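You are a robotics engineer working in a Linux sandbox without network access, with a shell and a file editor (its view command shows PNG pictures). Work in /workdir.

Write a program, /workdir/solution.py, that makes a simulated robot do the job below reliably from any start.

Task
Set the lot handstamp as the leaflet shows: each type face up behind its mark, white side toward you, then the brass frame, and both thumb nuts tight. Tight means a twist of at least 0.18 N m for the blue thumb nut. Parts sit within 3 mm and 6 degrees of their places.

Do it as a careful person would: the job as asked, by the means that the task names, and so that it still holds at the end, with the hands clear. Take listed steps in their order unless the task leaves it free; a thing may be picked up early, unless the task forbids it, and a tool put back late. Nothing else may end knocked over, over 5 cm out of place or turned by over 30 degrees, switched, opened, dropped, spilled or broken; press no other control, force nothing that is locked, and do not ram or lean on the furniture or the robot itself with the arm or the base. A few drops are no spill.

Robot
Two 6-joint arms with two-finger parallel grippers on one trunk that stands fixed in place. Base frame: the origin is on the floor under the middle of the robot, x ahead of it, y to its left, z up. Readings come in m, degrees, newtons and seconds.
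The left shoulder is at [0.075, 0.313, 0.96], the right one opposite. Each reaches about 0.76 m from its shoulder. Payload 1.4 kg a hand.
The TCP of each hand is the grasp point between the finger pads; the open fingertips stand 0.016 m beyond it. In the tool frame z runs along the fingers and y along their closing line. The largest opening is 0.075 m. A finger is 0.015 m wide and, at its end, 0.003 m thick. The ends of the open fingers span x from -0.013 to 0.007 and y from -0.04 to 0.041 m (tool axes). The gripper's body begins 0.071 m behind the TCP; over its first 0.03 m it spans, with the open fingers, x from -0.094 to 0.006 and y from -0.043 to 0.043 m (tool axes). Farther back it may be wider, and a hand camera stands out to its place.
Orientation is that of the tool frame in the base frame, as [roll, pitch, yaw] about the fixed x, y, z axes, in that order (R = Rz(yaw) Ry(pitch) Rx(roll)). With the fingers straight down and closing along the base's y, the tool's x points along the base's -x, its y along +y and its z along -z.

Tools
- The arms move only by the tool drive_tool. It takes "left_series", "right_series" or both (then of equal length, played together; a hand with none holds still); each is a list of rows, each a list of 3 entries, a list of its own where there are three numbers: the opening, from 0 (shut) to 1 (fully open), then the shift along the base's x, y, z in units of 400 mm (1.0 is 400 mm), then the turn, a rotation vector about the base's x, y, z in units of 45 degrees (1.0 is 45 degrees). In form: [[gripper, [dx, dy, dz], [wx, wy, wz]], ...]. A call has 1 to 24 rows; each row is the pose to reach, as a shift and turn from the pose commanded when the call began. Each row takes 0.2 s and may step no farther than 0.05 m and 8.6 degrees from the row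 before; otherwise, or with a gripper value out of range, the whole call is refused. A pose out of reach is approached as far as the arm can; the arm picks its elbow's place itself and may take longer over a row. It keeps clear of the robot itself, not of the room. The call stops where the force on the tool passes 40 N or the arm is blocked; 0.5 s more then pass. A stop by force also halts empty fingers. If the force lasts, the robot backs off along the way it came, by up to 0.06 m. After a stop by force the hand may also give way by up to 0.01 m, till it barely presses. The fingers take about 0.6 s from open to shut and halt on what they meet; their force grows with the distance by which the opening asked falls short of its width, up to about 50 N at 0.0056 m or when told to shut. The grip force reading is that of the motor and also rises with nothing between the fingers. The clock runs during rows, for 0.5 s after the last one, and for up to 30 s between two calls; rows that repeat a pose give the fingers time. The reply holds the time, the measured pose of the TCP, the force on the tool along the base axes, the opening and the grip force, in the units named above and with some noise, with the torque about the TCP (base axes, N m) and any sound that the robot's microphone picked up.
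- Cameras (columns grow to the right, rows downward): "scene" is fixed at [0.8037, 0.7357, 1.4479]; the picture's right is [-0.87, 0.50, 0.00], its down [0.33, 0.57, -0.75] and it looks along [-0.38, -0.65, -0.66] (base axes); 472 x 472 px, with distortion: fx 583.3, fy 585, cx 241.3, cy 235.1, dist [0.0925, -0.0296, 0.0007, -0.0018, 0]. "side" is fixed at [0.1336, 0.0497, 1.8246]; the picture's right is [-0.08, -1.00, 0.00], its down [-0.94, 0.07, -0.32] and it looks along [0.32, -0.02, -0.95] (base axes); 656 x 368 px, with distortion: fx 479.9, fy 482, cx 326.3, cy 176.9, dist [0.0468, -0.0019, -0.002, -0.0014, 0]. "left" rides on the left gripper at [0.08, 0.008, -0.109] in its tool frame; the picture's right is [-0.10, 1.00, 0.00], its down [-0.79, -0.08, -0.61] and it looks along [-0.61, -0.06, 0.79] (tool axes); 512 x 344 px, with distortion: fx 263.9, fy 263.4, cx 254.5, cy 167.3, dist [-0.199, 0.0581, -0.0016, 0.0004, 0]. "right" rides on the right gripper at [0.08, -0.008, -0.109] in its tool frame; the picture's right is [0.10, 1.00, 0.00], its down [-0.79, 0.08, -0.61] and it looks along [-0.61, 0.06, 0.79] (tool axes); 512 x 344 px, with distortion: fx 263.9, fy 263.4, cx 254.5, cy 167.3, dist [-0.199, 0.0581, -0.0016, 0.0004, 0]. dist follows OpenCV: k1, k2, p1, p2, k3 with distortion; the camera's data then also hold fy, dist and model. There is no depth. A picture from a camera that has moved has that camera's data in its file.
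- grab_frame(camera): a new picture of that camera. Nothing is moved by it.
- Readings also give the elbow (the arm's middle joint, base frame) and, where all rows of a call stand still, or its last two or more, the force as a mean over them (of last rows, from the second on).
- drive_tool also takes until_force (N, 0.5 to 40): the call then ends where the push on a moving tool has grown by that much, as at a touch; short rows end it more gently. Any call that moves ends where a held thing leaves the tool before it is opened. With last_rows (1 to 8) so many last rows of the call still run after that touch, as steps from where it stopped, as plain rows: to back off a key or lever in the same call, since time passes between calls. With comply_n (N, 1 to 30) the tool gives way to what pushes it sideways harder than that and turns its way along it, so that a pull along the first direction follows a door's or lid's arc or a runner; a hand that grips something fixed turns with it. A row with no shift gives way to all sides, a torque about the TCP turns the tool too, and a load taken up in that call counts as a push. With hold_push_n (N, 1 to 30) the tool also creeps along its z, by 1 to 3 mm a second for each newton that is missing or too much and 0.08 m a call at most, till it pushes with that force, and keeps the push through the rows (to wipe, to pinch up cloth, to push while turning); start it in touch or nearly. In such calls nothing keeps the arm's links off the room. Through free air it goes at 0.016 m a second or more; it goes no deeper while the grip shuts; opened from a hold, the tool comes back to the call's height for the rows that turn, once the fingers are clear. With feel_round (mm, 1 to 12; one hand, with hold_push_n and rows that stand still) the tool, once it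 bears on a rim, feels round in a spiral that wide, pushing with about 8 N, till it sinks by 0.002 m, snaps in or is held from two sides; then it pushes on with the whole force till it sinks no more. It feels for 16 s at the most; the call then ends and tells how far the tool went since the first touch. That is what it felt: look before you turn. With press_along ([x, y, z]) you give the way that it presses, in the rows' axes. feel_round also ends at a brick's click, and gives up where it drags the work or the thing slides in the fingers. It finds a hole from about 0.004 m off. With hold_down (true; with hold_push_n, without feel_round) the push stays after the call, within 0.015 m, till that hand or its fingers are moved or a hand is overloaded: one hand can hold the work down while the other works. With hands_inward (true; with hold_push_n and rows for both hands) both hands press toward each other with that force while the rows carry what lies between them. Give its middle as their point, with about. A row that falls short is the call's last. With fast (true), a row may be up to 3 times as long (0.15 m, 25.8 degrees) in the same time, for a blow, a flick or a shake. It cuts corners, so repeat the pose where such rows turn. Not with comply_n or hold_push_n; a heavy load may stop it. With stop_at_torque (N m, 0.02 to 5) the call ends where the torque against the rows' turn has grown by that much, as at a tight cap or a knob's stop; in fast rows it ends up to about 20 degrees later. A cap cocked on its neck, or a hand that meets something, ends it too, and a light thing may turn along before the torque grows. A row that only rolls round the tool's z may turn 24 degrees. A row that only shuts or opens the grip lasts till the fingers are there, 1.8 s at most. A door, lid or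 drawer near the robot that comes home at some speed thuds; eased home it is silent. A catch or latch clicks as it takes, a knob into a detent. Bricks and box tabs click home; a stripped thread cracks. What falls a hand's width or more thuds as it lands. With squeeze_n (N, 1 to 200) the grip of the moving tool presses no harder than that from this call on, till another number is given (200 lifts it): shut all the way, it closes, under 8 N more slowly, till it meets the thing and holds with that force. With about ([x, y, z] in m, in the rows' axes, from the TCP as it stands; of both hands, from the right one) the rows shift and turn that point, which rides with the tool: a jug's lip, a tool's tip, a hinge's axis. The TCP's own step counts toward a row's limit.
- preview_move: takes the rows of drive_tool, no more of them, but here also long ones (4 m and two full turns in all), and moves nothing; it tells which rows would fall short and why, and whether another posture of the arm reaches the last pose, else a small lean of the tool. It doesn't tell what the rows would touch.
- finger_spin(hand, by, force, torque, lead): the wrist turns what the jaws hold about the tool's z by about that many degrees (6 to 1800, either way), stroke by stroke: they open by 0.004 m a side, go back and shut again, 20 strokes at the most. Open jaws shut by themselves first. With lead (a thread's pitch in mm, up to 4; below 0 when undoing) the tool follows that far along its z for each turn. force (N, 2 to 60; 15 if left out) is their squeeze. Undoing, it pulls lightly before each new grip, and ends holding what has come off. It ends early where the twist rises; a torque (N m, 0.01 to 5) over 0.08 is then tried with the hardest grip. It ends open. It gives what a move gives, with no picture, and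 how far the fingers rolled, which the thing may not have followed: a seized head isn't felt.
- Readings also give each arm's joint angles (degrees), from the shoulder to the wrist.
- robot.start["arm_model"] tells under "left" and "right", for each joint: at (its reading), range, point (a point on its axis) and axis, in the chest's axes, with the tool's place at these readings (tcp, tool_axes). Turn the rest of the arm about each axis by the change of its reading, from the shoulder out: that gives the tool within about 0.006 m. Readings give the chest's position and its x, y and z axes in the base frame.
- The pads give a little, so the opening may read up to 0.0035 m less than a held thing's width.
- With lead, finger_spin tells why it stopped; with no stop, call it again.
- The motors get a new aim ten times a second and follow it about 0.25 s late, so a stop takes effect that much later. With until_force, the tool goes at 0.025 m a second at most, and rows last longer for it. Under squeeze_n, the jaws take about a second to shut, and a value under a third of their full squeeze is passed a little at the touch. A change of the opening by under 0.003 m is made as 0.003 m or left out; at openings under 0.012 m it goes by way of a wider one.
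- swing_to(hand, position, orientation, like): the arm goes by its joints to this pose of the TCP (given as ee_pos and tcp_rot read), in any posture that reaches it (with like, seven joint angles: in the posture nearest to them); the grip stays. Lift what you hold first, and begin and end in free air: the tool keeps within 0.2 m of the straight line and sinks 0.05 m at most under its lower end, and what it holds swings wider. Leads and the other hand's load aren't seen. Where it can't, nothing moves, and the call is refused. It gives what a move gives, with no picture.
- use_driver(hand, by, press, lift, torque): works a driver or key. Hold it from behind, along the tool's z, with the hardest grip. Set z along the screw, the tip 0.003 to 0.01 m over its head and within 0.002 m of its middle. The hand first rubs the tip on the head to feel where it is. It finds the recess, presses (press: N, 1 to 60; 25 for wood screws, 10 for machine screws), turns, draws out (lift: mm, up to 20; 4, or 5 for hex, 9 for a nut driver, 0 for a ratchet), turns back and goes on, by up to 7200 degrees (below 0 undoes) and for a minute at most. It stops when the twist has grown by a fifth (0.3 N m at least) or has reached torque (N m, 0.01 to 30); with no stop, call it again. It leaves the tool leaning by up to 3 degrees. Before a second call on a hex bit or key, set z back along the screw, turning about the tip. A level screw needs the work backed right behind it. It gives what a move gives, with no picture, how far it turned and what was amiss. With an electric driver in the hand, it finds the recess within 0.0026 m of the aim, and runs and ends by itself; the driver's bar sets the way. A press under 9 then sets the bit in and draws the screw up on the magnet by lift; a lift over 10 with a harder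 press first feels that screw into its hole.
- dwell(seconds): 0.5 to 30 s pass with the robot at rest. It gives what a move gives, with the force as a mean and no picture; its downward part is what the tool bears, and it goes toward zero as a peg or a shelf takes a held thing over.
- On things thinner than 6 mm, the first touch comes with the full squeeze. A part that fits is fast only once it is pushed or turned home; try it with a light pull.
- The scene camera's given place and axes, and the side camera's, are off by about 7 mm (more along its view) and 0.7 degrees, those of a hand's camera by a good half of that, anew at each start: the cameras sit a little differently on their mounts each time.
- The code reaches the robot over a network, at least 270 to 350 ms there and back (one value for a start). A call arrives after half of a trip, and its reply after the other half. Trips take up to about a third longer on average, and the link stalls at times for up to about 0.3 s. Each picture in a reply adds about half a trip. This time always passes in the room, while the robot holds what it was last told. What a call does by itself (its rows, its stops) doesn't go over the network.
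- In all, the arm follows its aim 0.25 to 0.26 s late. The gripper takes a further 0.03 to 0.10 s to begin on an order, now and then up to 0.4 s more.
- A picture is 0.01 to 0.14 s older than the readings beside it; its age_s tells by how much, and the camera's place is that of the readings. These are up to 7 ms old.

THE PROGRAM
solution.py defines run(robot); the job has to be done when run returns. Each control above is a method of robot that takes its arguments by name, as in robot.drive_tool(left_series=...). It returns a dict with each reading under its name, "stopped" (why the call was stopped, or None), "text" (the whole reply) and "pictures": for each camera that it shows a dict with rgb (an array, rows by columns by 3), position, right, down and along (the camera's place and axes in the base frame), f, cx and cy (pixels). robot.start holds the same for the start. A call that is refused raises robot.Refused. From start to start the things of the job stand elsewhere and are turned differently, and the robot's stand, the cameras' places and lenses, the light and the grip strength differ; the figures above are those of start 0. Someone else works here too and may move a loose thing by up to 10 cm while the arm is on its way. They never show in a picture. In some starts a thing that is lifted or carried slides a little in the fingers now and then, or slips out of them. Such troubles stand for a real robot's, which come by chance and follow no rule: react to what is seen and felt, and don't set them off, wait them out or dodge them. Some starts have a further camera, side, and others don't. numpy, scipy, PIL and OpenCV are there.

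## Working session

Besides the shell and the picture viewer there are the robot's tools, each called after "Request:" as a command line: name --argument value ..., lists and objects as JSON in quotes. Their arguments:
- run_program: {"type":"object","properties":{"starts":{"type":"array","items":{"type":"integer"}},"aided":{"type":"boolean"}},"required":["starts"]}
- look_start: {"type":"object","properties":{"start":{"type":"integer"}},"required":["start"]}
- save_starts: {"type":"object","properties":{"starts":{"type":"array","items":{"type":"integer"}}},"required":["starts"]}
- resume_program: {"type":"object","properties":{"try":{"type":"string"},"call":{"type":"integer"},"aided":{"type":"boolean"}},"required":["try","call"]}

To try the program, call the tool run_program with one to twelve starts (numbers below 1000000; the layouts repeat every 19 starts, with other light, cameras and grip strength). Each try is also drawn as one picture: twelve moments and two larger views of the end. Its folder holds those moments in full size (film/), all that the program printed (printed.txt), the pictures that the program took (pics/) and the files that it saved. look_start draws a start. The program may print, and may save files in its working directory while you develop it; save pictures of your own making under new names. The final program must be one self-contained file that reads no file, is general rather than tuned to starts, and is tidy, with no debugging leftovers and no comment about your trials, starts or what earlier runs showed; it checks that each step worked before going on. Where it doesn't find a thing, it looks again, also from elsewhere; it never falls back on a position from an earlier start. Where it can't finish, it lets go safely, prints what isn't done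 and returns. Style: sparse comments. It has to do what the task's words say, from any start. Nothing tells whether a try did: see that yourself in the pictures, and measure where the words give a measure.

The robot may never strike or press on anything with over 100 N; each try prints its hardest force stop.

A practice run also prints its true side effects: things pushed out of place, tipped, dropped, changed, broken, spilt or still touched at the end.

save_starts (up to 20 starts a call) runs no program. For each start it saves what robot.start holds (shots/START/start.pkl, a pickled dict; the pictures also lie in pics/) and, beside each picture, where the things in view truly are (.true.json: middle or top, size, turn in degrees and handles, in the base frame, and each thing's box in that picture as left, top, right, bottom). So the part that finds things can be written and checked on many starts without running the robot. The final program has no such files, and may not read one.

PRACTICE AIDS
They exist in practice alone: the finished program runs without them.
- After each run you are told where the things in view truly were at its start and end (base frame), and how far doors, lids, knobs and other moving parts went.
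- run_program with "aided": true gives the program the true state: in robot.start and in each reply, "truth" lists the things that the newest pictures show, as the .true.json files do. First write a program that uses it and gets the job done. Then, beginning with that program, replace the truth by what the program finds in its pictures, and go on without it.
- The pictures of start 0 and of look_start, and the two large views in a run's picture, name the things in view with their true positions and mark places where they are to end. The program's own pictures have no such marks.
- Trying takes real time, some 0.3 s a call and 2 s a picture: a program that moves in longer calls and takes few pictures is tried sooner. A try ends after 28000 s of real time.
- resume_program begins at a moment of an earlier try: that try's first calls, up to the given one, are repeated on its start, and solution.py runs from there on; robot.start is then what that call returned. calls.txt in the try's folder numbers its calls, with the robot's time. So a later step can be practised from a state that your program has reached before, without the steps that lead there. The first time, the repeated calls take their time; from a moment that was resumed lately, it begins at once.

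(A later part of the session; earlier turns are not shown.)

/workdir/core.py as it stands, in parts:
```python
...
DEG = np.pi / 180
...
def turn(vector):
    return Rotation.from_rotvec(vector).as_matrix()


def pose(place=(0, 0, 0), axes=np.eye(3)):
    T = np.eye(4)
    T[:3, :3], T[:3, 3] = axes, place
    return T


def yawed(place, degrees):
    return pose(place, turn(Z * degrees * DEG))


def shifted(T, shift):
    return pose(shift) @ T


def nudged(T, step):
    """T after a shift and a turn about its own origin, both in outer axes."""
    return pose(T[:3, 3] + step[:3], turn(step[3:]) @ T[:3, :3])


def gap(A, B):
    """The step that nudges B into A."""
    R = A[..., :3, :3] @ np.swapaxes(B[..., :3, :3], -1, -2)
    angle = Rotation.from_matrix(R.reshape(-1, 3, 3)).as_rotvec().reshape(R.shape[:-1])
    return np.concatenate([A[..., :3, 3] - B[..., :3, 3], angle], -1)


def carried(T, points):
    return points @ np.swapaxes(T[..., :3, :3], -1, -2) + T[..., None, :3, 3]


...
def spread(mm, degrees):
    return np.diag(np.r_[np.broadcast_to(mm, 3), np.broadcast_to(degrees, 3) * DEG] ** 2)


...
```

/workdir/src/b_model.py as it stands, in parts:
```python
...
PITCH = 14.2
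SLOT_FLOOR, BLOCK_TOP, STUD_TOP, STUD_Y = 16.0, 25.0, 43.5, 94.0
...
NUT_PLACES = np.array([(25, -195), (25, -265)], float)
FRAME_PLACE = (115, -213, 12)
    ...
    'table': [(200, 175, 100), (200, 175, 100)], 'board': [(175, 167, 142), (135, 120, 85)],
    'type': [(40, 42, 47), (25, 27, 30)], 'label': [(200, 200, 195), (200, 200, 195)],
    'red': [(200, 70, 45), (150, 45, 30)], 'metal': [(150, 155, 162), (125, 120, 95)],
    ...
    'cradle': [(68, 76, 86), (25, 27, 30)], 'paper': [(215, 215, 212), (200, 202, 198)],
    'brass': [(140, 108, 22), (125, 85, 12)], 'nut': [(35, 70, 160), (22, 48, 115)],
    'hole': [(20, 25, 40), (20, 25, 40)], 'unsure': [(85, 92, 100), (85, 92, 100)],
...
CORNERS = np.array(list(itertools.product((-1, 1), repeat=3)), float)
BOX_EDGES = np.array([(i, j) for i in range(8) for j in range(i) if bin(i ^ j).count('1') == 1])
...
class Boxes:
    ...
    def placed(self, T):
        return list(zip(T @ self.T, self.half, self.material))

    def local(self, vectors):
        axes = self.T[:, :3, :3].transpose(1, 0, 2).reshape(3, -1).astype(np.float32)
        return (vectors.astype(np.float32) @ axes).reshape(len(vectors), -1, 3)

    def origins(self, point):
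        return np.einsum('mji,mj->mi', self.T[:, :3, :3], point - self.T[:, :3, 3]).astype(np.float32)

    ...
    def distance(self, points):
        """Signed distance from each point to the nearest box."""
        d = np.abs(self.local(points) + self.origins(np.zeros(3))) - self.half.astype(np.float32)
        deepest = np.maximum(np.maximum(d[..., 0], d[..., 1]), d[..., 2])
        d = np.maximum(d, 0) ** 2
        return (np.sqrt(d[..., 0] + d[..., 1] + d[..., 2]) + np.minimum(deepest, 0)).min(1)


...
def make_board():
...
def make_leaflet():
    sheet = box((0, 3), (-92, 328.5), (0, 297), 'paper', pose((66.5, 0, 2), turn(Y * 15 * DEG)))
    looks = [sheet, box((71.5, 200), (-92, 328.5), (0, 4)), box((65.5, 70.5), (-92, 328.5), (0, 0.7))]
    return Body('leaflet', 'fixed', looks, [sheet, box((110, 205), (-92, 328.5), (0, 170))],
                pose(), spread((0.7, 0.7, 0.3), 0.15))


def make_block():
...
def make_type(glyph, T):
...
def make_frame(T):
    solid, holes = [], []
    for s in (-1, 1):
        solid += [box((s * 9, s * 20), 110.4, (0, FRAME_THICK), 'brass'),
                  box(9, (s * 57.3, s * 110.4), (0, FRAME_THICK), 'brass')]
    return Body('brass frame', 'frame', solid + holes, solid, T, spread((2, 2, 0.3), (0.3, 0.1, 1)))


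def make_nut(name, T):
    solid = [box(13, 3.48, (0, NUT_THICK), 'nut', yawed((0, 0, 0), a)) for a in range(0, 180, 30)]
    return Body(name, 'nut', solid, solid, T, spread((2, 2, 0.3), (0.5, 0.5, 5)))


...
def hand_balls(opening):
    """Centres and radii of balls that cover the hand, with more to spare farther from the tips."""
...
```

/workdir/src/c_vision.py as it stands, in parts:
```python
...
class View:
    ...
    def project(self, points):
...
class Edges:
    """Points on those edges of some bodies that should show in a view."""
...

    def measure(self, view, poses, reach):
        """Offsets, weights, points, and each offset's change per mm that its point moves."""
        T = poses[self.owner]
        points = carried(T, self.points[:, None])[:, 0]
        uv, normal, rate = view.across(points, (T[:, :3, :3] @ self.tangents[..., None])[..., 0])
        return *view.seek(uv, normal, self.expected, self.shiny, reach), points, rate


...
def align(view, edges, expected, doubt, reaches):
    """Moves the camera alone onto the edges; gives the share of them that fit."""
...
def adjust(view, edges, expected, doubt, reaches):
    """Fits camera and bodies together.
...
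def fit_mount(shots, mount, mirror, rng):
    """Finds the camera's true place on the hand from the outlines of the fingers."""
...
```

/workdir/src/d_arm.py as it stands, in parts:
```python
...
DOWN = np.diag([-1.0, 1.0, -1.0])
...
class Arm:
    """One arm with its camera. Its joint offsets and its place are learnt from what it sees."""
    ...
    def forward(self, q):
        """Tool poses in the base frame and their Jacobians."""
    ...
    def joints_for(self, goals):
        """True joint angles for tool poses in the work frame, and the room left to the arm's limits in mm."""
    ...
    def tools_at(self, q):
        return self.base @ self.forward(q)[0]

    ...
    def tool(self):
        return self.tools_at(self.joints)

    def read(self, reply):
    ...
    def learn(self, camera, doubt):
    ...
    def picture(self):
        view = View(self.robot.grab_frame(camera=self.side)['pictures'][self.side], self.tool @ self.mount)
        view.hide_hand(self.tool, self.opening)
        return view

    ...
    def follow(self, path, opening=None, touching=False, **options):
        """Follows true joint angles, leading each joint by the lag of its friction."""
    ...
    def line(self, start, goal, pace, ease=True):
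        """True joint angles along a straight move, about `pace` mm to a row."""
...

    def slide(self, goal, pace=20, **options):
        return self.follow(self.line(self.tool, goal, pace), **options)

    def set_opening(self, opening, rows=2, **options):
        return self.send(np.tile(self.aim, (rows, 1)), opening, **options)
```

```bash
    print(a.offsets/DEG,inv(a.base)[:3,3])
cv2.imwrite('tmp/v1.png',np.vstack([np.hstack(ims[:2]),np.hstack(ims[2:])]))
E
python tmp/t1.py
```

```text
[  79.44    7.78 -109.65] 0.7507942260569955 [  82.19    5.6  -112.62] [  82.      5.7  -112.37] 0.273745059967041
0 1011 0.17 0.76 [0.29 5.36 1.02] [ 1.78  1.24 -2.75] [10.94 11.71  7.65] [0.74 0.69 0.69] 0.08 0.08 board:81/249 aflet:77/18 block:87/221 frame:77/143 a:78/23 b:76/13 L:71/39 2:57/49 E:62/43 9:69/42 F:85/21 4:63/36 7:83/43 3:77/35 5:77/36
1 1193 0.78 0.78 [1.75 0.23 1.57] [-0.02  0.13 -0.01] [1.66 1.98 1.45] [0.39 0.35 0.37] 0.06 0.08 board:80/296 aflet:73/15 block:89/285 frame:77/85 L:64/64 2:72/62 E:76/77 9:76/78 4:53/67 7:66/50 3:87/54 5:73/60
2 1364 0.75 0.75 [1.15 1.12 0.63] [0.2  0.28 0.38] [1.51 1.02 1.02] [0.2  0.28 0.25] 0.06 0.09 board:87/333 aflet:76/17 block:88/192 frame:95/21 L:64/111 2:65/109 E:66/139 9:71/121 4:59/96 7:66/71 3:86/65 5:73/89
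3 1209 0.82 0.82 [ 0.48  1.75 -0.54] [ 0.21 -0.05  0.04] [1.79 1.24 1.22] [0.22 0.25 0.27] 0.06 0.08 board:85/204 aflet:60/20 block:86/348 frame:96/127 L:77/109 2:59/84 E:65/26 4:79/89 7:83/83 3:80/77 5:69/42
4 1035 0.85 0.85 [ 0.78  0.93 -1.28] [ 0.13 -0.09  0.02] [1.45 1.18 1.34] [0.19 0.26 0.19] 0.05 0.07 board:93/149 aflet:90/11 block:93/399 frame:84/216 a:80/21 L:85/54 4:77/99 7:81/77 3:44/9
5 872 0.91 0.91 [ 0.45  1.   -1.37] [ 0.31  0.03 -0.01] [1.34 1.24 0.8 ] [0.14 0.27 0.16] 0.05 0.07 board:94/124 aflet:100/7 block:93/385 frame:100/229 a:73/46 4:84/73 7:50/8
6 1082 0.84 0.84 [-0.71 -1.3  -0.28] [ 0.06 -0.21 -0.16] [1.28 1.09 1.41] [0.3  0.38 0.23] 0.05 0.07 board:88/153 block:95/405 frame:79/220 a:46/39 b:67/31 L:67/55 2:50/4 F:72/59 1:60/10 4:81/55 7:80/50 3:0/1
7 359 0.94 0.94 [-0.85 -0.67 -0.8 ] [ 0.03  0.25 -0.21] [1.6  1.39 1.87] [0.67 0.69 0.21] 0.01 0.02 board:46/32 block:99/327
8 334 0.77 0.77 [-0.14 -1.05 -1.24] [ 0.12  0.1  -0.04] [1.32 1.26 1.54] [0.57 0.61 0.35] 0.01 0.02 board:63/74 block:93/180 L:66/39 4:39/41
9 463 0.51 0.51 [-0.23 -0.64 -0.15] [0.01 0.22 0.13] [1.42 1.33 1.39] [0.69 0.68 0.45] 0.02 0.03 board:61/142 block:69/33 L:40/59 2:49/61 E:62/16 4:42/75 7:38/68 3:55/9
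10 769 0.53 0.54 [-0.03 -1.62  0.91] [-0.21 -0.06 -0.01] [1.55 1.32 1.43] [0.49 0.53 0.4 ] 0.04 0.06 board:57/162 L:50/51 2:59/82 E:62/86 9:55/83 4:62/90 7:34/76 3:46/60 5:43/79
11 801 0.64 0.64 [ 0.77 -0.21  0.83] [-0.17 -0.12  0.29] [1.45 1.28 1.2 ] [0.46 0.62 0.32] 0.04 0.06 board:78/199 aflet:100/6 block:100/29 L:53/81 2:62/82 E:56/64 9:56/50 4:73/76 7:46/63 3:53/78 5:64/73
12 786 0.71 0.71 [-0.15  0.33 -0.84] [-0.14 -0.02  0.31] [0.86 1.13 0.96] [0.38 0.45 0.33] 0.04 0.06 board:82/193 aflet:100/18 block:50/4 L:72/29 2:53/86 E:71/78 9:77/81 4:65/82 7:56/86 3:63/38 5:67/91
13 902 0.66 0.66 [ 0.56  0.91 -0.65] [-0.13 -0.09 -0.13] [1.14 1.1  1.08] [0.38 0.49 0.29] 0.04 0.06 board:81/231 block:66/6 L:58/82 2:31/100 E:60/114 9:62/98 4:64/64 7:62/40 3:68/77 5:72/90
14 440 0.78 0.78 [0.61 0.32 1.7 ] [-0.02 -0.23  0.06] [1.08 1.34 1.27] [0.41 0.41 0.4 ] 0.02 0.03 board:72/130 block:99/165 L:67/67 4:67/78
[-0.54  0.02  0.11  2.28  0.31 -2.57] [419.6    4.21 722.81]
[  79.35   -7.54 -108.89] 0.5545961442142772 [  80.93   -8.88 -104.13] [  81.09   -8.69 -104.05] 0.27432680130004883
0 891 0.15 0.78 [-1.12 -3.48  1.25] [-1.71  1.31  2.31] [12.41 11.54  7.56] [0.51 0.69 0.72] 0.04 0.06 board:76/226 block:90/211 frame:84/205 a:73/26 b:80/25 F:70/44 1:81/49 T:65/41 O:54/46 4:83/18
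1 1076 0.78 0.78 [4.21 0.96 0.8 ] [0.16 0.12 0.11] [2.34 1.96 1.62] [0.18 0.39 0.33] 0.05 0.09 board:79/297 block:91/91 frame:94/218 a:79/24 b:50/50 F:66/100 1:77/97 T:72/93 O:70/106
2 698 0.76 0.76 [ 1.05 -3.91 -0.6 ] [ 0.03 -0.03 -0.03] [1.44 1.83 1.38] [0.19 0.34 0.19] 0.03 0.05 board:88/150 block:93/93 frame:85/261 a:70/67 b:65/58 F:65/44 1:68/25
3 432 0.88 0.88 [ 0.5   0.49 -1.01] [ 0.06 -0.05  0.05] [1.14 1.13 1.38] [0.24 0.47 0.23] 0.01 0.02 board:79/77 aflet:44/9 block:100/6 frame:90/340
4 404 0.9 0.9 [-0.61  0.75  0.2 ] [ 0.06  0.25 -0.12] [0.86 1.54 1.18] [0.28 0.43 0.34] 0.01 0.02 board:81/54 frame:91/348 a:100/2
5 637 0.57 0.62 [ 0.59  1.41 -0.37] [0.04 0.28 0.11] [1.27 1.45 1.74] [0.42 0.65 0.21] 0.02 0.03 board:77/127 frame:52/190 a:65/61 b:88/17 F:66/72 1:74/67 T:75/61 O:59/42
6 581 0.74 0.74 [ 1.17 -1.09  0.01] [-0.11  0.01 -0.22] [1.3  1.19 1.57] [0.36 0.43 0.26] 0.02 0.03 board:71/100 frame:87/222 a:82/52 b:67/53 F:54/92 1:80/52 T:100/1 O:66/9
7 426 0.84 0.84 [ 0.01 -0.93  0.06] [-0.11 -0.09  0.12] [1.36 1.28 1.56] [0.34 0.39 0.27] 0.02 0.03 board:83/68 aflet:100/25 block:97/178 frame:78/51 a:71/42 F:65/52 1:100/10
8 355 0.96 0.96 [ 1.2  -0.7  -0.83] [-0.16 -0.21 -0.03] [1.37 1.24 1.64] [0.51 0.52 0.19] 0.01 0.02 board:88/50 aflet:100/2 block:100/303
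9 1013 0.86 0.86 [-0.41  0.75  0.  ] [-0.28  0.03 -0.22] [1.29 1.3  1.06] [0.16 0.25 0.24] 0.06 0.08 board:71/111 aflet:100/35 block:91/355 frame:100/227 a:60/53 b:73/45 F:77/115 1:78/71 T:100/1
[-0.17 -0.06 -0.08  2.76  0.95 -1.91] [420.45  -3.55 724.65]
```

View /workdir/tmp/v1.png

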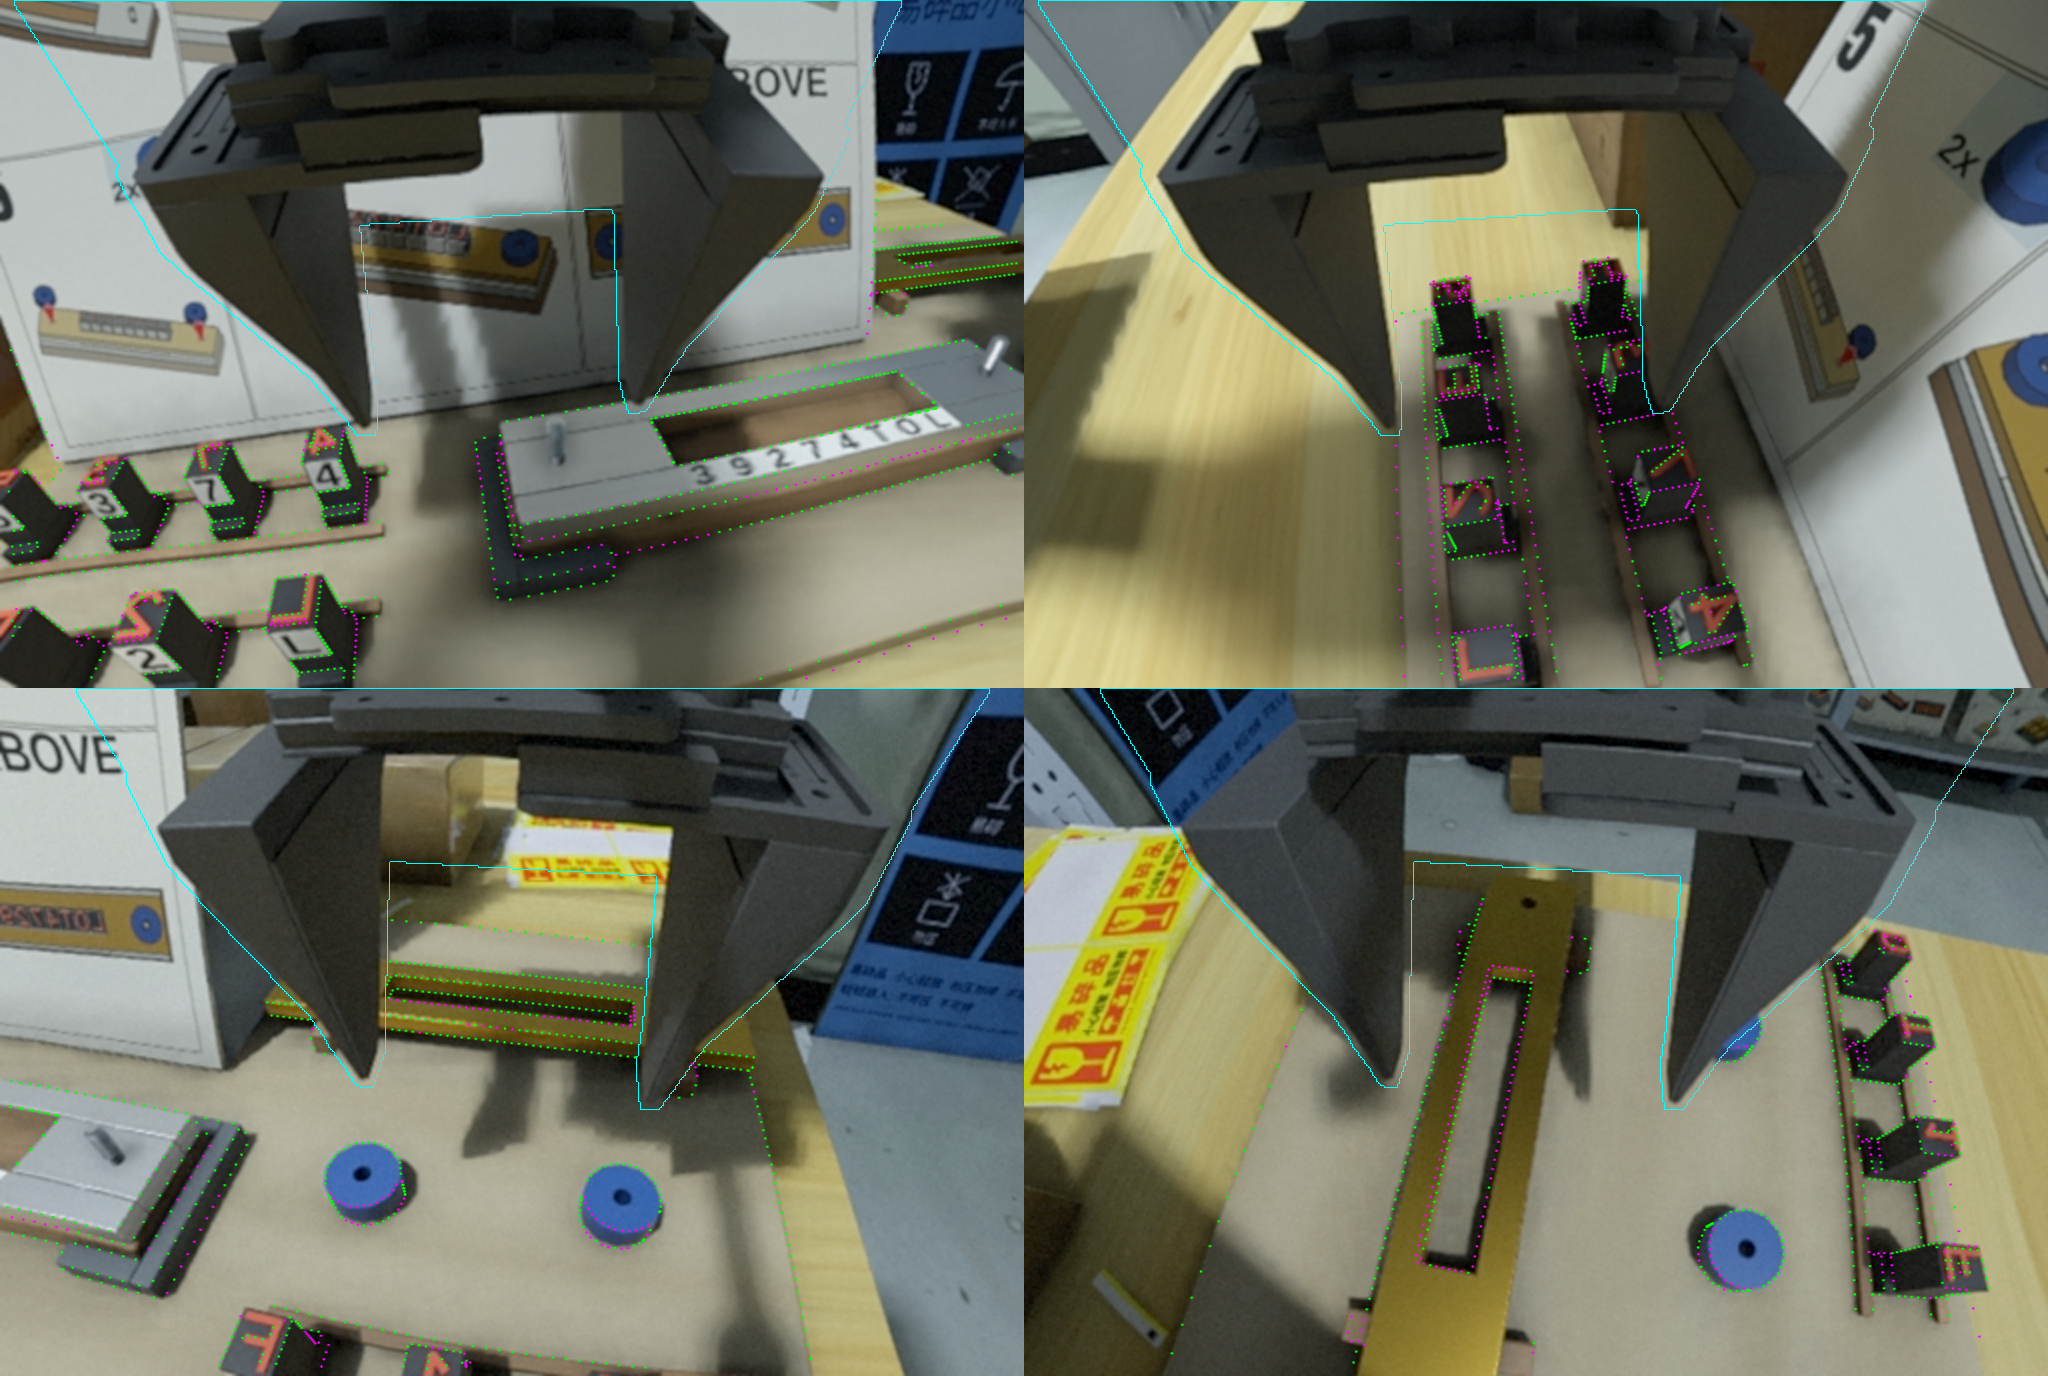

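```bash
cd /workdir/src; python - <<'E'
import re
s=open('b_model.py').read()
s=s.replace("'type': [(40, 42, 47), (25, 27, 30)]","'type': [(36, 38, 42), (28, 30, 33)]").replace("'nut': [(35, 70, 160), (22, 48, 115)]","'nut': [(32, 64, 150), (26, 53, 125)]")
open('b_model.py','w').write(s)
E
cat > e_plan.py <<'E'
# ---------------------------------------------------------------- planning

def grip_pose(tip, yaw, tilt, lean=0):
    """The tool with the middle of its fingertips at `tip`, tilted about its closing line."""
    R = turn(Y * -lean * DEG) @ turn(Z * yaw * DEG) @ turn(Y * -tilt * DEG) @ DOWN
    return pose(np.asarray(tip, float) - 16 * R[:, 2], R)


def grips_for(body):
    """Ways to hold a thing: tool poses in its frame, its widths between the pads, and their costs."""
    ways = []
    if body.kind == 'type':
        for yaw, tilt, off in itertools.product((0, 90, 180, -90), range(-50, 51, 10), (-4, -2, 0, 2, 4)):
            # The wedge of a finger grows on one side, so the tip may stand to the other.
            along = turn(Z * yaw * DEG) @ X
            tip = along * (off + 6 * np.tan(tilt * DEG)) + Z * (20.5 + 0.04 * abs(tilt))
            ways.append((grip_pose(tip, yaw, tilt), 16 if yaw % 180 else 13.6,
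                         (tilt / 22) ** 2 + (off / 4) ** 2))
    elif body.kind == 'nut':
        for yaw, tilt in itertools.product(range(0, 360, 30), range(-40, 41, 10)):
            tip = turn(Z * yaw * DEG) @ X * 4 * np.tan(tilt * DEG) + Z * (3.5 + 0.06 * abs(tilt))
            ways.append((grip_pose(tip, yaw, tilt), 26, (tilt / 22) ** 2))
    else:
        for yaw, tilt, lean in itertools.product((90, -90), range(-30, 31, 10), range(0, 25, 4)):
            tip = Z * (2.5 - 20 * np.sin(lean * DEG))
            ways.append((grip_pose(tip, yaw, tilt, lean), 40 * np.cos(lean * DEG) + 8 * np.sin(lean * DEG),
                         (tilt / 22) ** 2 + lean / 4))
    return tuple(np.array(column) for column in zip(*ways))


def clearance(obstacles, tools, opening, load=None):
    """Least distance between the obstacles and the hand, with what it carries, at each tool pose."""
    centres, radii = hand_balls(opening)
    if load is not None:
        centres, radii = np.vstack([centres, load]), np.r_[radii, np.zeros(len(load))]
    least = []
    for T in tools:
        near = obstacles.around(T[:3, 3], 60 if load is None else 60 + np.ptp(load, axis=0).max() / 2)
        least.append((near.distance(carried(T, centres)) - radii).min())
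    return np.array(least)


def outline_points(body):
    """Points along the edges of a body, in its own frame."""
    ends = carried(body.solid.T, body.solid.half[:, None] * CORNERS)[:, BOX_EDGES].reshape(-1, 2, 3)
    points = np.vstack([np.linspace(a, b, int(norm(b - a) / 10) + 2) for a, b in ends])
    return points[np.unique(np.round(points / 4), axis=0, return_index=True)[1]]


E
python - <<'E'
s=open('/workdir/src/b_model.py').read()
s=s.replace('''    def local(self, vectors):''','''    def around(self, point, reach):
        """The boxes near a point, and those that are large."""
        near = norm(np.maximum(np.abs(self.origins(point)) - self.half, 0), axis=1) < reach
        keep = near | (self.half.max(1) > 130)
        return Boxes(zip(self.T[keep], self.half[keep], self.material[keep]))

    def local(self, vectors):''')
open('/workdir/src/b_model.py','w').write(s)
E
cat > f_job.py <<'E'
# --------------------------------------------------------------------- job

class Trouble(Exception):
    """A step did not work and has to be begun anew."""


class Job:
    def __init__(self, robot):
        self.robot = robot
        self.rng = np.random.default_rng(0)
        self.arms = [Arm(robot, side) for side in ('left', 'right')]
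        self.board, self.block = make_board(), make_block()
        self.bodies = [self.board, self.block, make_leaflet()]
        self.active = None

    # Seeing

    def look(self, arm):
        """Takes a picture and updates the arm's calibration and the things in view."""
        view = self.view = arm.picture()
        expected, doubt = view.T, arm.camera_doubt()
        resting = Edges(view, self.bodies, 5)
        resting.keep([body.holder is None for body in self.bodies])
        self.found = {}
        if len(resting) < 30:
            return self.found
        best = align(view, resting, expected, doubt, (8, 5, 3, 2)), view.T
        for k in range(40):
            if best[0] > 0.7 - 0.005 * k:
                break
            view.T = nudged(expected, self.rng.multivariate_normal(np.zeros(6), doubt * (1 + k / 10)))
            best = max(best, (align(view, resting, expected, doubt, (12, 8, 5, 3, 2)), view.T), key=lambda b: b[0])
        self.share, view.T = best
        if self.share < 0.4:
            return self.found
        if arm.held:
            arm.held.T = view.T @ inv(arm.mount) @ arm.grip
        self.edges = Edges(view, self.bodies)
        camera_doubt, found = adjust(view, self.edges, expected, doubt, (5, 4, 3, 3, 2, 2))
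        arm.learn(view.T, camera_doubt)
        for body, (T, body_doubt, count, share) in found.items():
            self.found[body] = count, share
            if count >= 12 and share > 0.45 and body is not self.board:
                body.T = T
                if body.kind != 'fixed':
                    body.doubt = (body_doubt + body.doubt) / 2
        if arm.held:
            arm.grip = inv(arm.tool) @ arm.held.T
        return self.found

    # Moving

    def obstacles(self, *without):
        return Boxes([b for body in self.bodies if body.holder is None and body not in without
                      for b in body.solid.placed(body.T)])

    def travel(self, arm, goal, opening=None):
        """Goes to a tool pose by the shortest of a few ways that keeps clear of everything."""
        obstacles, start = self.obstacles(), arm.tool
        load = carried(arm.grip, outline_points(arm.held)) if arm.held else None
        width = max(arm.opening, opening or 0)
        best = None
        for level, back in itertools.product((0, 110, 150), (0, 40, 80, 130)):
            ends = [shifted(T, (-0.25 * rise, 0, rise)) for T in (start, goal) for rise in [max(level - T[2, 3], 0)]]
            vias = ends + [shifted(T, (-max(back + min(T[0, 3], 0), 0), 0, 0)) for T in ends]
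            q, room = arm.joints_for(np.array([vias[0], vias[2], vias[3], vias[1], goal]))
            knots = np.vstack([arm.joints, q[(room > 3) | (np.arange(5) == 4)]])
            path = arm.paced(knots)
            tools = arm.tools_at(path)
            free = clearance(obstacles, tools, width, load)
            needed = np.minimum.reduce([np.full(len(path), 14.0)] + [
                clearance(obstacles, [T], width, load)[0] - 1.5 + 0.2 * norm(tools[:, :3, 3] - T[:3, 3], axis=1)
                for T in (start, goal)])
            margin = (free - needed).min()
            if best is None or margin > best[0]:
                best = margin, path
            if margin >= 0:
                break
        if best[0] < -10:
            raise Trouble('no free way for the %s hand' % arm.side)
        if not arm.follow(best[1], opening):
            raise Trouble('the %s hand was stopped: %s' % (arm.side, arm.reply['stopped']))

    def settle(self, arm, goal, within, tries=3):
        """Repeats small moves till the readings put the tool at the goal."""
        for _ in range(tries):
            arm.slide(goal)
            if np.all(np.abs(gap(goal, arm.tool)[:3]) < within):
                return True
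        return False

    def park(self, arm):
        goal = arm.base @ pose((230, 480 * arm.mirror, 950), DOWN)
        if norm(gap(goal, arm.tool)[:3]) > 40:
            self.travel(arm, goal)

    def use(self, arm):
        if self.active is not arm:
            self.park(self.arms[1 - self.arms.index(arm)])
            self.active = arm

    # Planning

    def costs(self, arm, tools, openings, obstacles, spare):
        """How awkward each tool pose is to come down to; infinite where it can't be had."""
        room = arm.joints_for(np.array([tools, shifted(tools, Z * 45)]))[1].min(0)
        cost = np.where(room > 6, (np.maximum(24 - room, 0) / 9) ** 2, np.inf)
        for opening in np.unique(openings):
            some = np.flatnonzero((openings == opening) & np.isfinite(cost))
            free = clearance(obstacles, tools[some], opening)
            cost[some] += np.where(free > 0.2 * spare, 4 * np.maximum(1 - free / spare / 1.5, 0) ** 2, np.inf)
        return cost

    def pick_costs(self, arm, body, T):
        grips, widths, _ = grips_for(body)
        obstacles = self.obstacles(body)
        return sum(self.costs(arm, T @ grips, widths + extra, obstacles, 2.5) for extra in (14, 0)) / 2

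    def put_costs(self, arm, body, T):
        grips, widths, _ = grips_for(body)
        return self.costs(arm, T @ grips, widths - 1, self.obstacles(body), 2)

E
python - <<'E'
s=open('/workdir/src/c_vision.py').read()
s=s.replace('''    def measure(self, view, poses, reach):''','''    def keep(self, wanted):
        if len(self):
            some = np.array(wanted)[self.owner]
            for name in ('owner', 'expected', 'shiny', 'points', 'tangents'):
                setattr(self, name, getattr(self, name)[some])

    def measure(self, view, poses, reach):''')
open('/workdir/src/c_vision.py','w').write(s)
s=open('/workdir/src/d_arm.py').read()
s=s.replace('''    def slide(self, goal''','''    def paced(self, knots, pace=32):
        """True joint angles along a way through some knots, slow at both ends."""
        fine = np.vstack([np.linspace(a, b, 12, endpoint=False) for a, b in zip(knots, knots[1:])] + [knots[-1:]])
        tools = self.forward(fine)[0]
        steps = gap(tools[1:], tools[:-1])
        way = np.r_[0, np.cumsum(np.maximum(norm(steps[:, :3], axis=1), 250 * norm(steps[:, 3:], axis=1)) + 1e-6)]
        ends = np.minimum([0.3 * pace, 0.15 * pace, 0.7 * pace], way[-1] * np.array([0.25, 0.1, 0.3]))
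        middle = way[-1] - ends[0] - ends[2]
        stops = np.r_[ends[0] + np.linspace(0, middle, int(middle / pace) + 2), way[-1] - ends[1], way[-1]]
        return np.transpose([np.interp(stops, way, joint) for joint in fine.T])

    def slide(self, goal''')
open('/workdir/src/d_arm.py','w').write(s)
E
cat > dev.py <<'E'

# ---- development harness
import pickle, time, sys, traceback
np.set_printoptions(precision=1, suppress=True, linewidth=170)
NAMES = {'letter l': 'L', 'letter o': 'O', 'letter t': 'T', 'letter e': 'E', 'letter f': 'F', 'figure one': '1', 'figure two': '2', 'figure three': '3', 'figure four': '4', 'figure five': '5', 'figure seven': '7', 'figure nine': '9'}
def s6(g): return '[%.1f %.1f %.1f | %.1f %.1f %.1f]' % (*g[:3], *(g[3:] / DEG))
def sp(T): return s6(gap(T, pose()))
class Dev(Job):
    n = 0
    quiet = False
    def look(self, arm, *a, **k):
        before = arm.tool; self.share = 0; self.edges = None
        pre = dict(bodies={b.name: (b.T.copy(), b.doubt.copy(), b.holder is not None) for b in self.bodies}, tool=before, doubt=arm.camera_doubt(), mount=arm.mount, opening=arm.opening, side=arm.side)
        F = super().look(arm, *a, **k); v = self.view; Dev.n += 1
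        im = cv2.resize((255 * (v.rgb[:, :, ::-1] / 255) ** .7).astype(np.uint8), None, fx=2, fy=2, interpolation=cv2.INTER_CUBIC)
        if self.edges is not None and len(self.edges):
            e = self.edges; o, w, p, r = e.measure(v, np.array([b.T for b in e.bodies]), 2)
            for u, ok in zip(v.project(p), abs(o) < 1): cv2.circle(im, tuple((((u + .5) * 2 - .5) * 16).astype(int)), 8, (0, 255, 0) if ok else (255, 0, 255), -1, cv2.LINE_AA, 4)
        cv2.imwrite('k%03d.jpg' % Dev.n, im[::-1, ::-1])
        pre.update(pic=dict(rgb=v.rgb, f=v.focal[0], fy=v.focal[1], cx=v.centre[0], cy=v.centre[1], dist=v.dist), T=v.T, after={b.name: b.T.copy() for b in self.bodies})
        pickle.dump(pre, open('k%03d.pkl' % Dev.n, 'wb'))
        if not self.quiet: print('  k%03d %s t%.0f %.2f' % (Dev.n, arm.side[0], arm.reply['clock'], self.share), s6(gap(arm.tool, before)), ' '.join('%s:%d/%d' % (b.name.split()[-1], 100 * f[1], f[0]) for b, f in F.items() if b.kind != 'fixed' and norm(b.T[:3, 3] - arm.tool[:3, 3]) < 90 or b is self.block), ('held ' + sp(arm.held.T)) if arm.held else '')
        return F
    def boot(self, origin, extra=None):
        P = {'L': (-45, 173), '2': (-45, 217), 'E': (-45, 261), '9': (-45, 305), 'F': (-45, -173), '1': (-45, -217), 'T': (-45, -261), 'O': (-45, -305), '4': (17, 173), '7': (17, 217), '3': (17, 261), '5': (17, 305)}
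        self.types = {g: make_type(g, pose((*p, 0))) for g, p in P.items()}
        self.nuts = [make_nut('nut %d' % i, pose((*p, 0))) for i, p in enumerate(NUT_PLACES)]
        self.frame = make_frame(pose(FRAME_PLACE))
        self.bodies += list(self.types.values()) + self.nuts + [self.frame]
        for b in self.bodies:
            if extra and b.name in extra: b.T = extra[b.name]
        for a in self.arms:
            a.base = pose(-np.array(origin)); a.doubt[:3, :3] = np.eye(3) * 9
        for a in self.arms:
            self.use(a)
            shots = []
            for o in (75, 30):
                self.travel(a, grip_pose((-150, 170 * a.mirror, 120 if o > 50 else 90), 0, 10), o)
                shots.append((a.picture(), a.opening))
            sc, m = fit_mount(shots, a.mount, a.mirror, self.rng); print('mount', round(sc, 2), s6(gap(m, a.mount))); a.mount = m
            self.look(a)
            self.travel(a, grip_pose((-90, 110 * a.mirror, 100), 45, 10)); self.look(a)
    def fz(self, a): return 'F%s M%s o%.1f f%.0f %s' % (a.reply[a.side + '_contact_force'], a.reply[a.side + '_wrist_torque'], a.opening, a.reply[a.side + '_finger_force'], a.reply['stopped'] or '')
E
cat > x1.py <<'E'
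def run(robot):
    j = Dev(robot); j.boot((428, 0, 722), {'nut 0': yawed((20, -176, 0), 29)})
    for i, g in enumerate('LOT4'):
        b = j.types[g]; goal = j.block.T @ pose((0, (i - 3.5) * PITCH, SLOT_FLOOR))
        G, W, C = grips_for(b); t = time.time()
        cost = np.array([C + j.pick_costs(a, b, b.T) + j.put_costs(a, b, goal) + (W < 15) * 50 for a in j.arms])
        ai, k = np.unravel_index(cost.argmin(), cost.shape); a = j.arms[ai]; print(g, a.side, k, cost.min(1), sp(G[k] @ inv(pose(axes=DOWN))), time.time() - t)
        j.use(a); j.travel(a, shifted(b.T @ G[k], Z * 45), W[k] + 14); j.look(a)
        j.settle(a, shifted(b.T @ G[k], Z * 20), 1.5); j.look(a); print(' above', s6(gap(a.tool, b.T @ G[k])), sp(b.T))
        j.settle(a, b.T @ G[k], 1.2); print(' at', s6(gap(a.tool, b.T @ G[k]))); j.look(a); print(' at', s6(gap(a.tool, b.T @ G[k])))
        a.set_opening(0, squeeze_n=20); print(' shut', j.fz(a), s6(gap(a.tool, b.T @ G[k])))
        a.held, a.grip, b.holder = b, inv(a.tool) @ b.T, a; b.doubt = spread(1, 3)
        j.look(a); a.slide(shifted(a.tool, Z * 50)); j.look(a); print(' grip', s6(gap(inv(a.grip), G[k])), j.fz(a))
        tip = nudged(goal, np.r_[-2, 3, 0, 0, 3.5 * DEG, 0])
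        j.travel(a, shifted(tip, Z * 42) @ inv(a.grip)); j.look(a)
        j.settle(a, shifted(tip, Z * 14) @ inv(a.grip), 1); j.look(a); print(' hover', s6(gap(b.T, goal)), j.fz(a))
        a.slide(shifted(tip, (0, -2, 4)) @ inv(a.grip), 4, touching=True); print(' down', s6(gap(b.T, goal)), j.fz(a)); j.look(a)
        a.follow(a.line(shifted(tip, (0, -2, 6)) @ inv(a.grip), shifted(tip, (4, -3, 3)) @ inv(a.grip), 1, False), touching=True); print(' swept', s6(gap(b.T, goal)), j.fz(a)); j.look(a)
        a.slide(shifted(goal, (0, 0, -4)) @ inv(a.grip), 4, touching=True); print(' home', s6(gap(b.T, goal)), j.fz(a)); j.look(a); print(' grip', s6(gap(inv(a.grip), G[k])))
        a.set_opening(W[k] + 10); a.held = b.holder = None; print(' open', j.fz(a)); b.doubt = spread(1, 2)
        a.slide(shifted(a.tool, Z * 40)); j.look(a); print(' left at', s6(gap(b.T, goal)))
    print(robot.preview_move(left_series=[[1,[0,0,0.01],[0,0,0]]])['text'])
    print(a.reply['text'])
E
cd ..; cat > mk.sh <<'E'
#!/bin/bash
cd /workdir; cat src/[a-h]_*.py > core.py; cat core.py src/dev.py "$@" > solution.py; python -m py_compile solution.py
E
chmod +x mk.sh; ./mk.sh src/x1.py
```

```text
(no output)
```

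Request:
run_program --starts '[10]'

```text
start 10: the program ran to its end; ended at 185 s after 119 calls; force stops 0; side effects: none; picture: runs/007_start10/film.png
truly, at the start (base frame, m): figure nine type middle [0.383, 0.305, 0.74], turned -90.0 degrees; figure two type middle [0.383, 0.217, 0.74], turned -90.0 degrees; letter l type middle [0.383, 0.173, 0.74], turned -90.0 degrees; figure three type middle [0.445, 0.261, 0.74], turned -90.0 degrees; figure seven type middle [0.445, 0.217, 0.74], turned -90.0 degrees; figure four type middle [0.445, 0.173, 0.74], turned -90.0 degrees; letter t type middle [0.383, -0.261, 0.74], turned -90.0 degrees; letter o type middle [0.383, -0.305, 0.74], turned -90.0 degrees; brass clamp frame middle [0.543, -0.213, 0.738], turned -90.0 degrees; blue thumb nut middle [0.448, -0.176, 0.728], turned 29.0 degrees; blue thumb nut middle [0.453, -0.265, 0.728], turned -90.0 degrees; letter f type middle [0.383, -0.173, 0.74], turned -90.0 degrees; stamp leaflet middle [0.56, 0.118, 0.867], turned -90.0 degrees; letter e type middle [0.383, 0.261, 0.74], turned -90.0 degrees; figure one type middle [0.383, -0.217, 0.74], turned -90.0 degrees; figure five type middle [0.445, 0.305, 0.74], turned -90.0 degrees
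truly, at the end (base frame, m): figure nine type middle [0.383, 0.305, 0.74], turned -90.0 degrees; figure two type middle [0.383, 0.217, 0.74], turned -90.0 degrees; letter l type middle [0.428, -0.05, 0.756], turned -90.0 degrees; figure three type middle [0.445, 0.261, 0.74], turned -90.0 degrees; figure seven type middle [0.445, 0.217, 0.74], turned -90.0 degrees; figure four type middle [0.428, -0.005, 0.756], turned -90.0 degrees; letter t type middle [0.428, -0.022, 0.756], turned -90.0 degrees; letter o type middle [0.428, -0.036, 0.756], turned -90.0 degrees; brass clamp frame middle [0.543, -0.213, 0.738], turned -90.0 degrees; blue thumb nut middle [0.448, -0.176, 0.728], turned 29.0 degrees; blue thumb nut middle [0.453, -0.265, 0.728], turned -90.0 degrees; handstamp block middle [0.428, 0.0, 0.744], turned -90.0 degrees; stamp board middle [0.494, 0.0, 0.722], turned -90.0 degrees; stamp leaflet middle [0.56, 0.118, 0.867], turned -90.0 degrees; letter f type middle [0.383, -0.173, 0.74], turned -90.0 degrees; figure one type middle [0.383, -0.217, 0.74], turned -90.0 degrees
truly, parts that move: packing carton right flap turns from -90 (shut) to 60 (open) degrees: 5 at the start, 5 to 5 on the way, 5 at the end; packing carton front flap turns from -90 (shut) to 60 (open) degrees: 6 at the start, 6 to 6 on the way, 6 at the end; packing carton left flap turns from -90 (shut) to 60 (open) degrees: 7 at the start, 7 to 7 on the way, 7 at the end
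0.0 -0.0 -0.1] block:95/46 2:69/93 4:70/85 7:67/99 3:94/51 
 at [1.4 0.5 1.0 | 0.1 -0.1 0.1]
 shut F[-1.6, 0.5, 1.8] M[0.02, -0.01, -0.01] o15.6 f16  [-0.5 1.4 -1.2 | 0.1 0.3 0.2]
  k041 l t161 0.76 [0.1 -0.3 -0.1 | 0.0 0.0 -0.0] block:100/32 2:68/99 4:38/36 7:59/93 3:85/57 held [16.8 172.7 -0.1 | 0.5 0.2 -0.2]
  k042 l t163 0.76 [0.0 0.2 -0.8 | -0.0 0.1 0.0] block:100/72 4:66/56 held [14.7 173.2 47.4 | 0.6 0.3 0.1]
 grip [0.3 1.5 -1.0 | 0.1 0.5 -0.0] F[-0.2, 0.4, -0.5] M[-0.01, -0.04, -0.01] o15.6 f17 
  k043 l t166 0.80 [1.4 2.6 -0.5 | -0.0 0.2 0.4] block:99/250 T:62/8 4:44/45 held [-0.3 0.5 57.4 | -0.3 3.7 0.1]
  k044 l t173 0.89 [-1.0 -0.2 -1.3 | 0.1 0.2 0.1] block:98/294 L:18/11 O:61/18 4:32/52 held [-1.6 -4.6 30.4 | 0.1 3.5 -0.1]
 hover [-0.8 2.5 14.3 | 0.1 3.5 -0.1] F[0.8, -1.1, -0.9] M[0.01, -0.03, -0.01] o15.6 f16 
 down [-1.1 -0.9 4.7 | -0.3 3.2 -0.1] F[1.3, -0.4, 0.0] M[0.02, 0.04, -0.02] o15.6 f16 
  k045 l t175 0.84 [1.0 1.9 -0.6 | 0.0 0.0 0.4] block:94/271 L:53/13 T:66/9 O:29/37 4:26/50 held [-0.7 -6.3 20.2 | -0.3 3.2 0.2]
 swept [1.3 1.0 4.3 | 0.1 3.7 0.0] F[-1.3, 1.2, 0.3] M[0.01, 0.03, 0.04] o15.6 f16 
  k046 l t178 0.82 [-0.6 -0.1 0.1 | -0.0 0.1 0.0] block:98/262 L:50/12 T:0/4 O:38/36 4:29/54 held [-0.1 -6.5 20.6 | 0.1 3.8 0.0]
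 home [0.1 -0.1 -0.2 | -0.0 0.0 0.1] F[0.1, 0.4, 2.1] M[0.01, 0.03, -0.04] o15.6 f16 
  k047 l t180 0.80 [0.7 1.5 -0.6 | -0.0 0.1 0.3] block:97/257 L:54/11 T:50/20 O:29/31 4:22/40 held [0.1 -5.9 15.4 | -0.0 0.1 0.4]
 grip [-0.8 2.1 -1.5 | 0.1 0.5 0.4]
 open F[0.3, 0.3, -0.6] M[0.0, 0.03, -0.02] o26.5 f0 
  k048 l t184 0.70 [-0.3 0.6 -0.4 | 0.1 0.0 -0.1] block:81/304 T:84/33 O:52/61 4:57/38 
 left at [-0.8 1.7 -0.9 | -0.4 1.1 0.6]
every row is in reach
clock: 183.7
left_ee_pos: [0.4229, -0.0043, 0.8158]
left_tcp_rot: [-179.7, 21.7, 92.8]
left_contact_force: [-0.4, 0.8, -0.7]
left_wrist_torque: [-0.03, 0.0, 0.0]
left_opening: 0.0265
left_finger_force: 0.1
left_joint angles: [38.0, 44.8, 0.0, 79.5, 41.3, 73.5, -47.1]
left_elbow: [0.2219, 0.173, 1.1469]
right_ee_pos: [0.2402, -0.4814, 0.9528]
right_tcp_rot: [-178.3, 2.1, 178.7]
right_contact_force: [-0.3, 0.5, -0.8]
right_wrist_torque: [-0.01, -0.02, 0.01]
right_opening: 0.0265
right_finger_force: 0.1
right_joint angles: [-39.1, 1.6, 0.0, 108.9, 66.8, 90.1, -37.8]
right_elbow: [0.0811, -0.317, 1.2241]
left joints allow a turn about the tool's z of: [70.0, -170.0]
chest position: [-0.0002, -0.0001, 0.9597]
chest axes: [[1.0, 0.0, 0.0], [0.0, 1.0, 0.0], [0.0, 0.0, 1.0]]
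```

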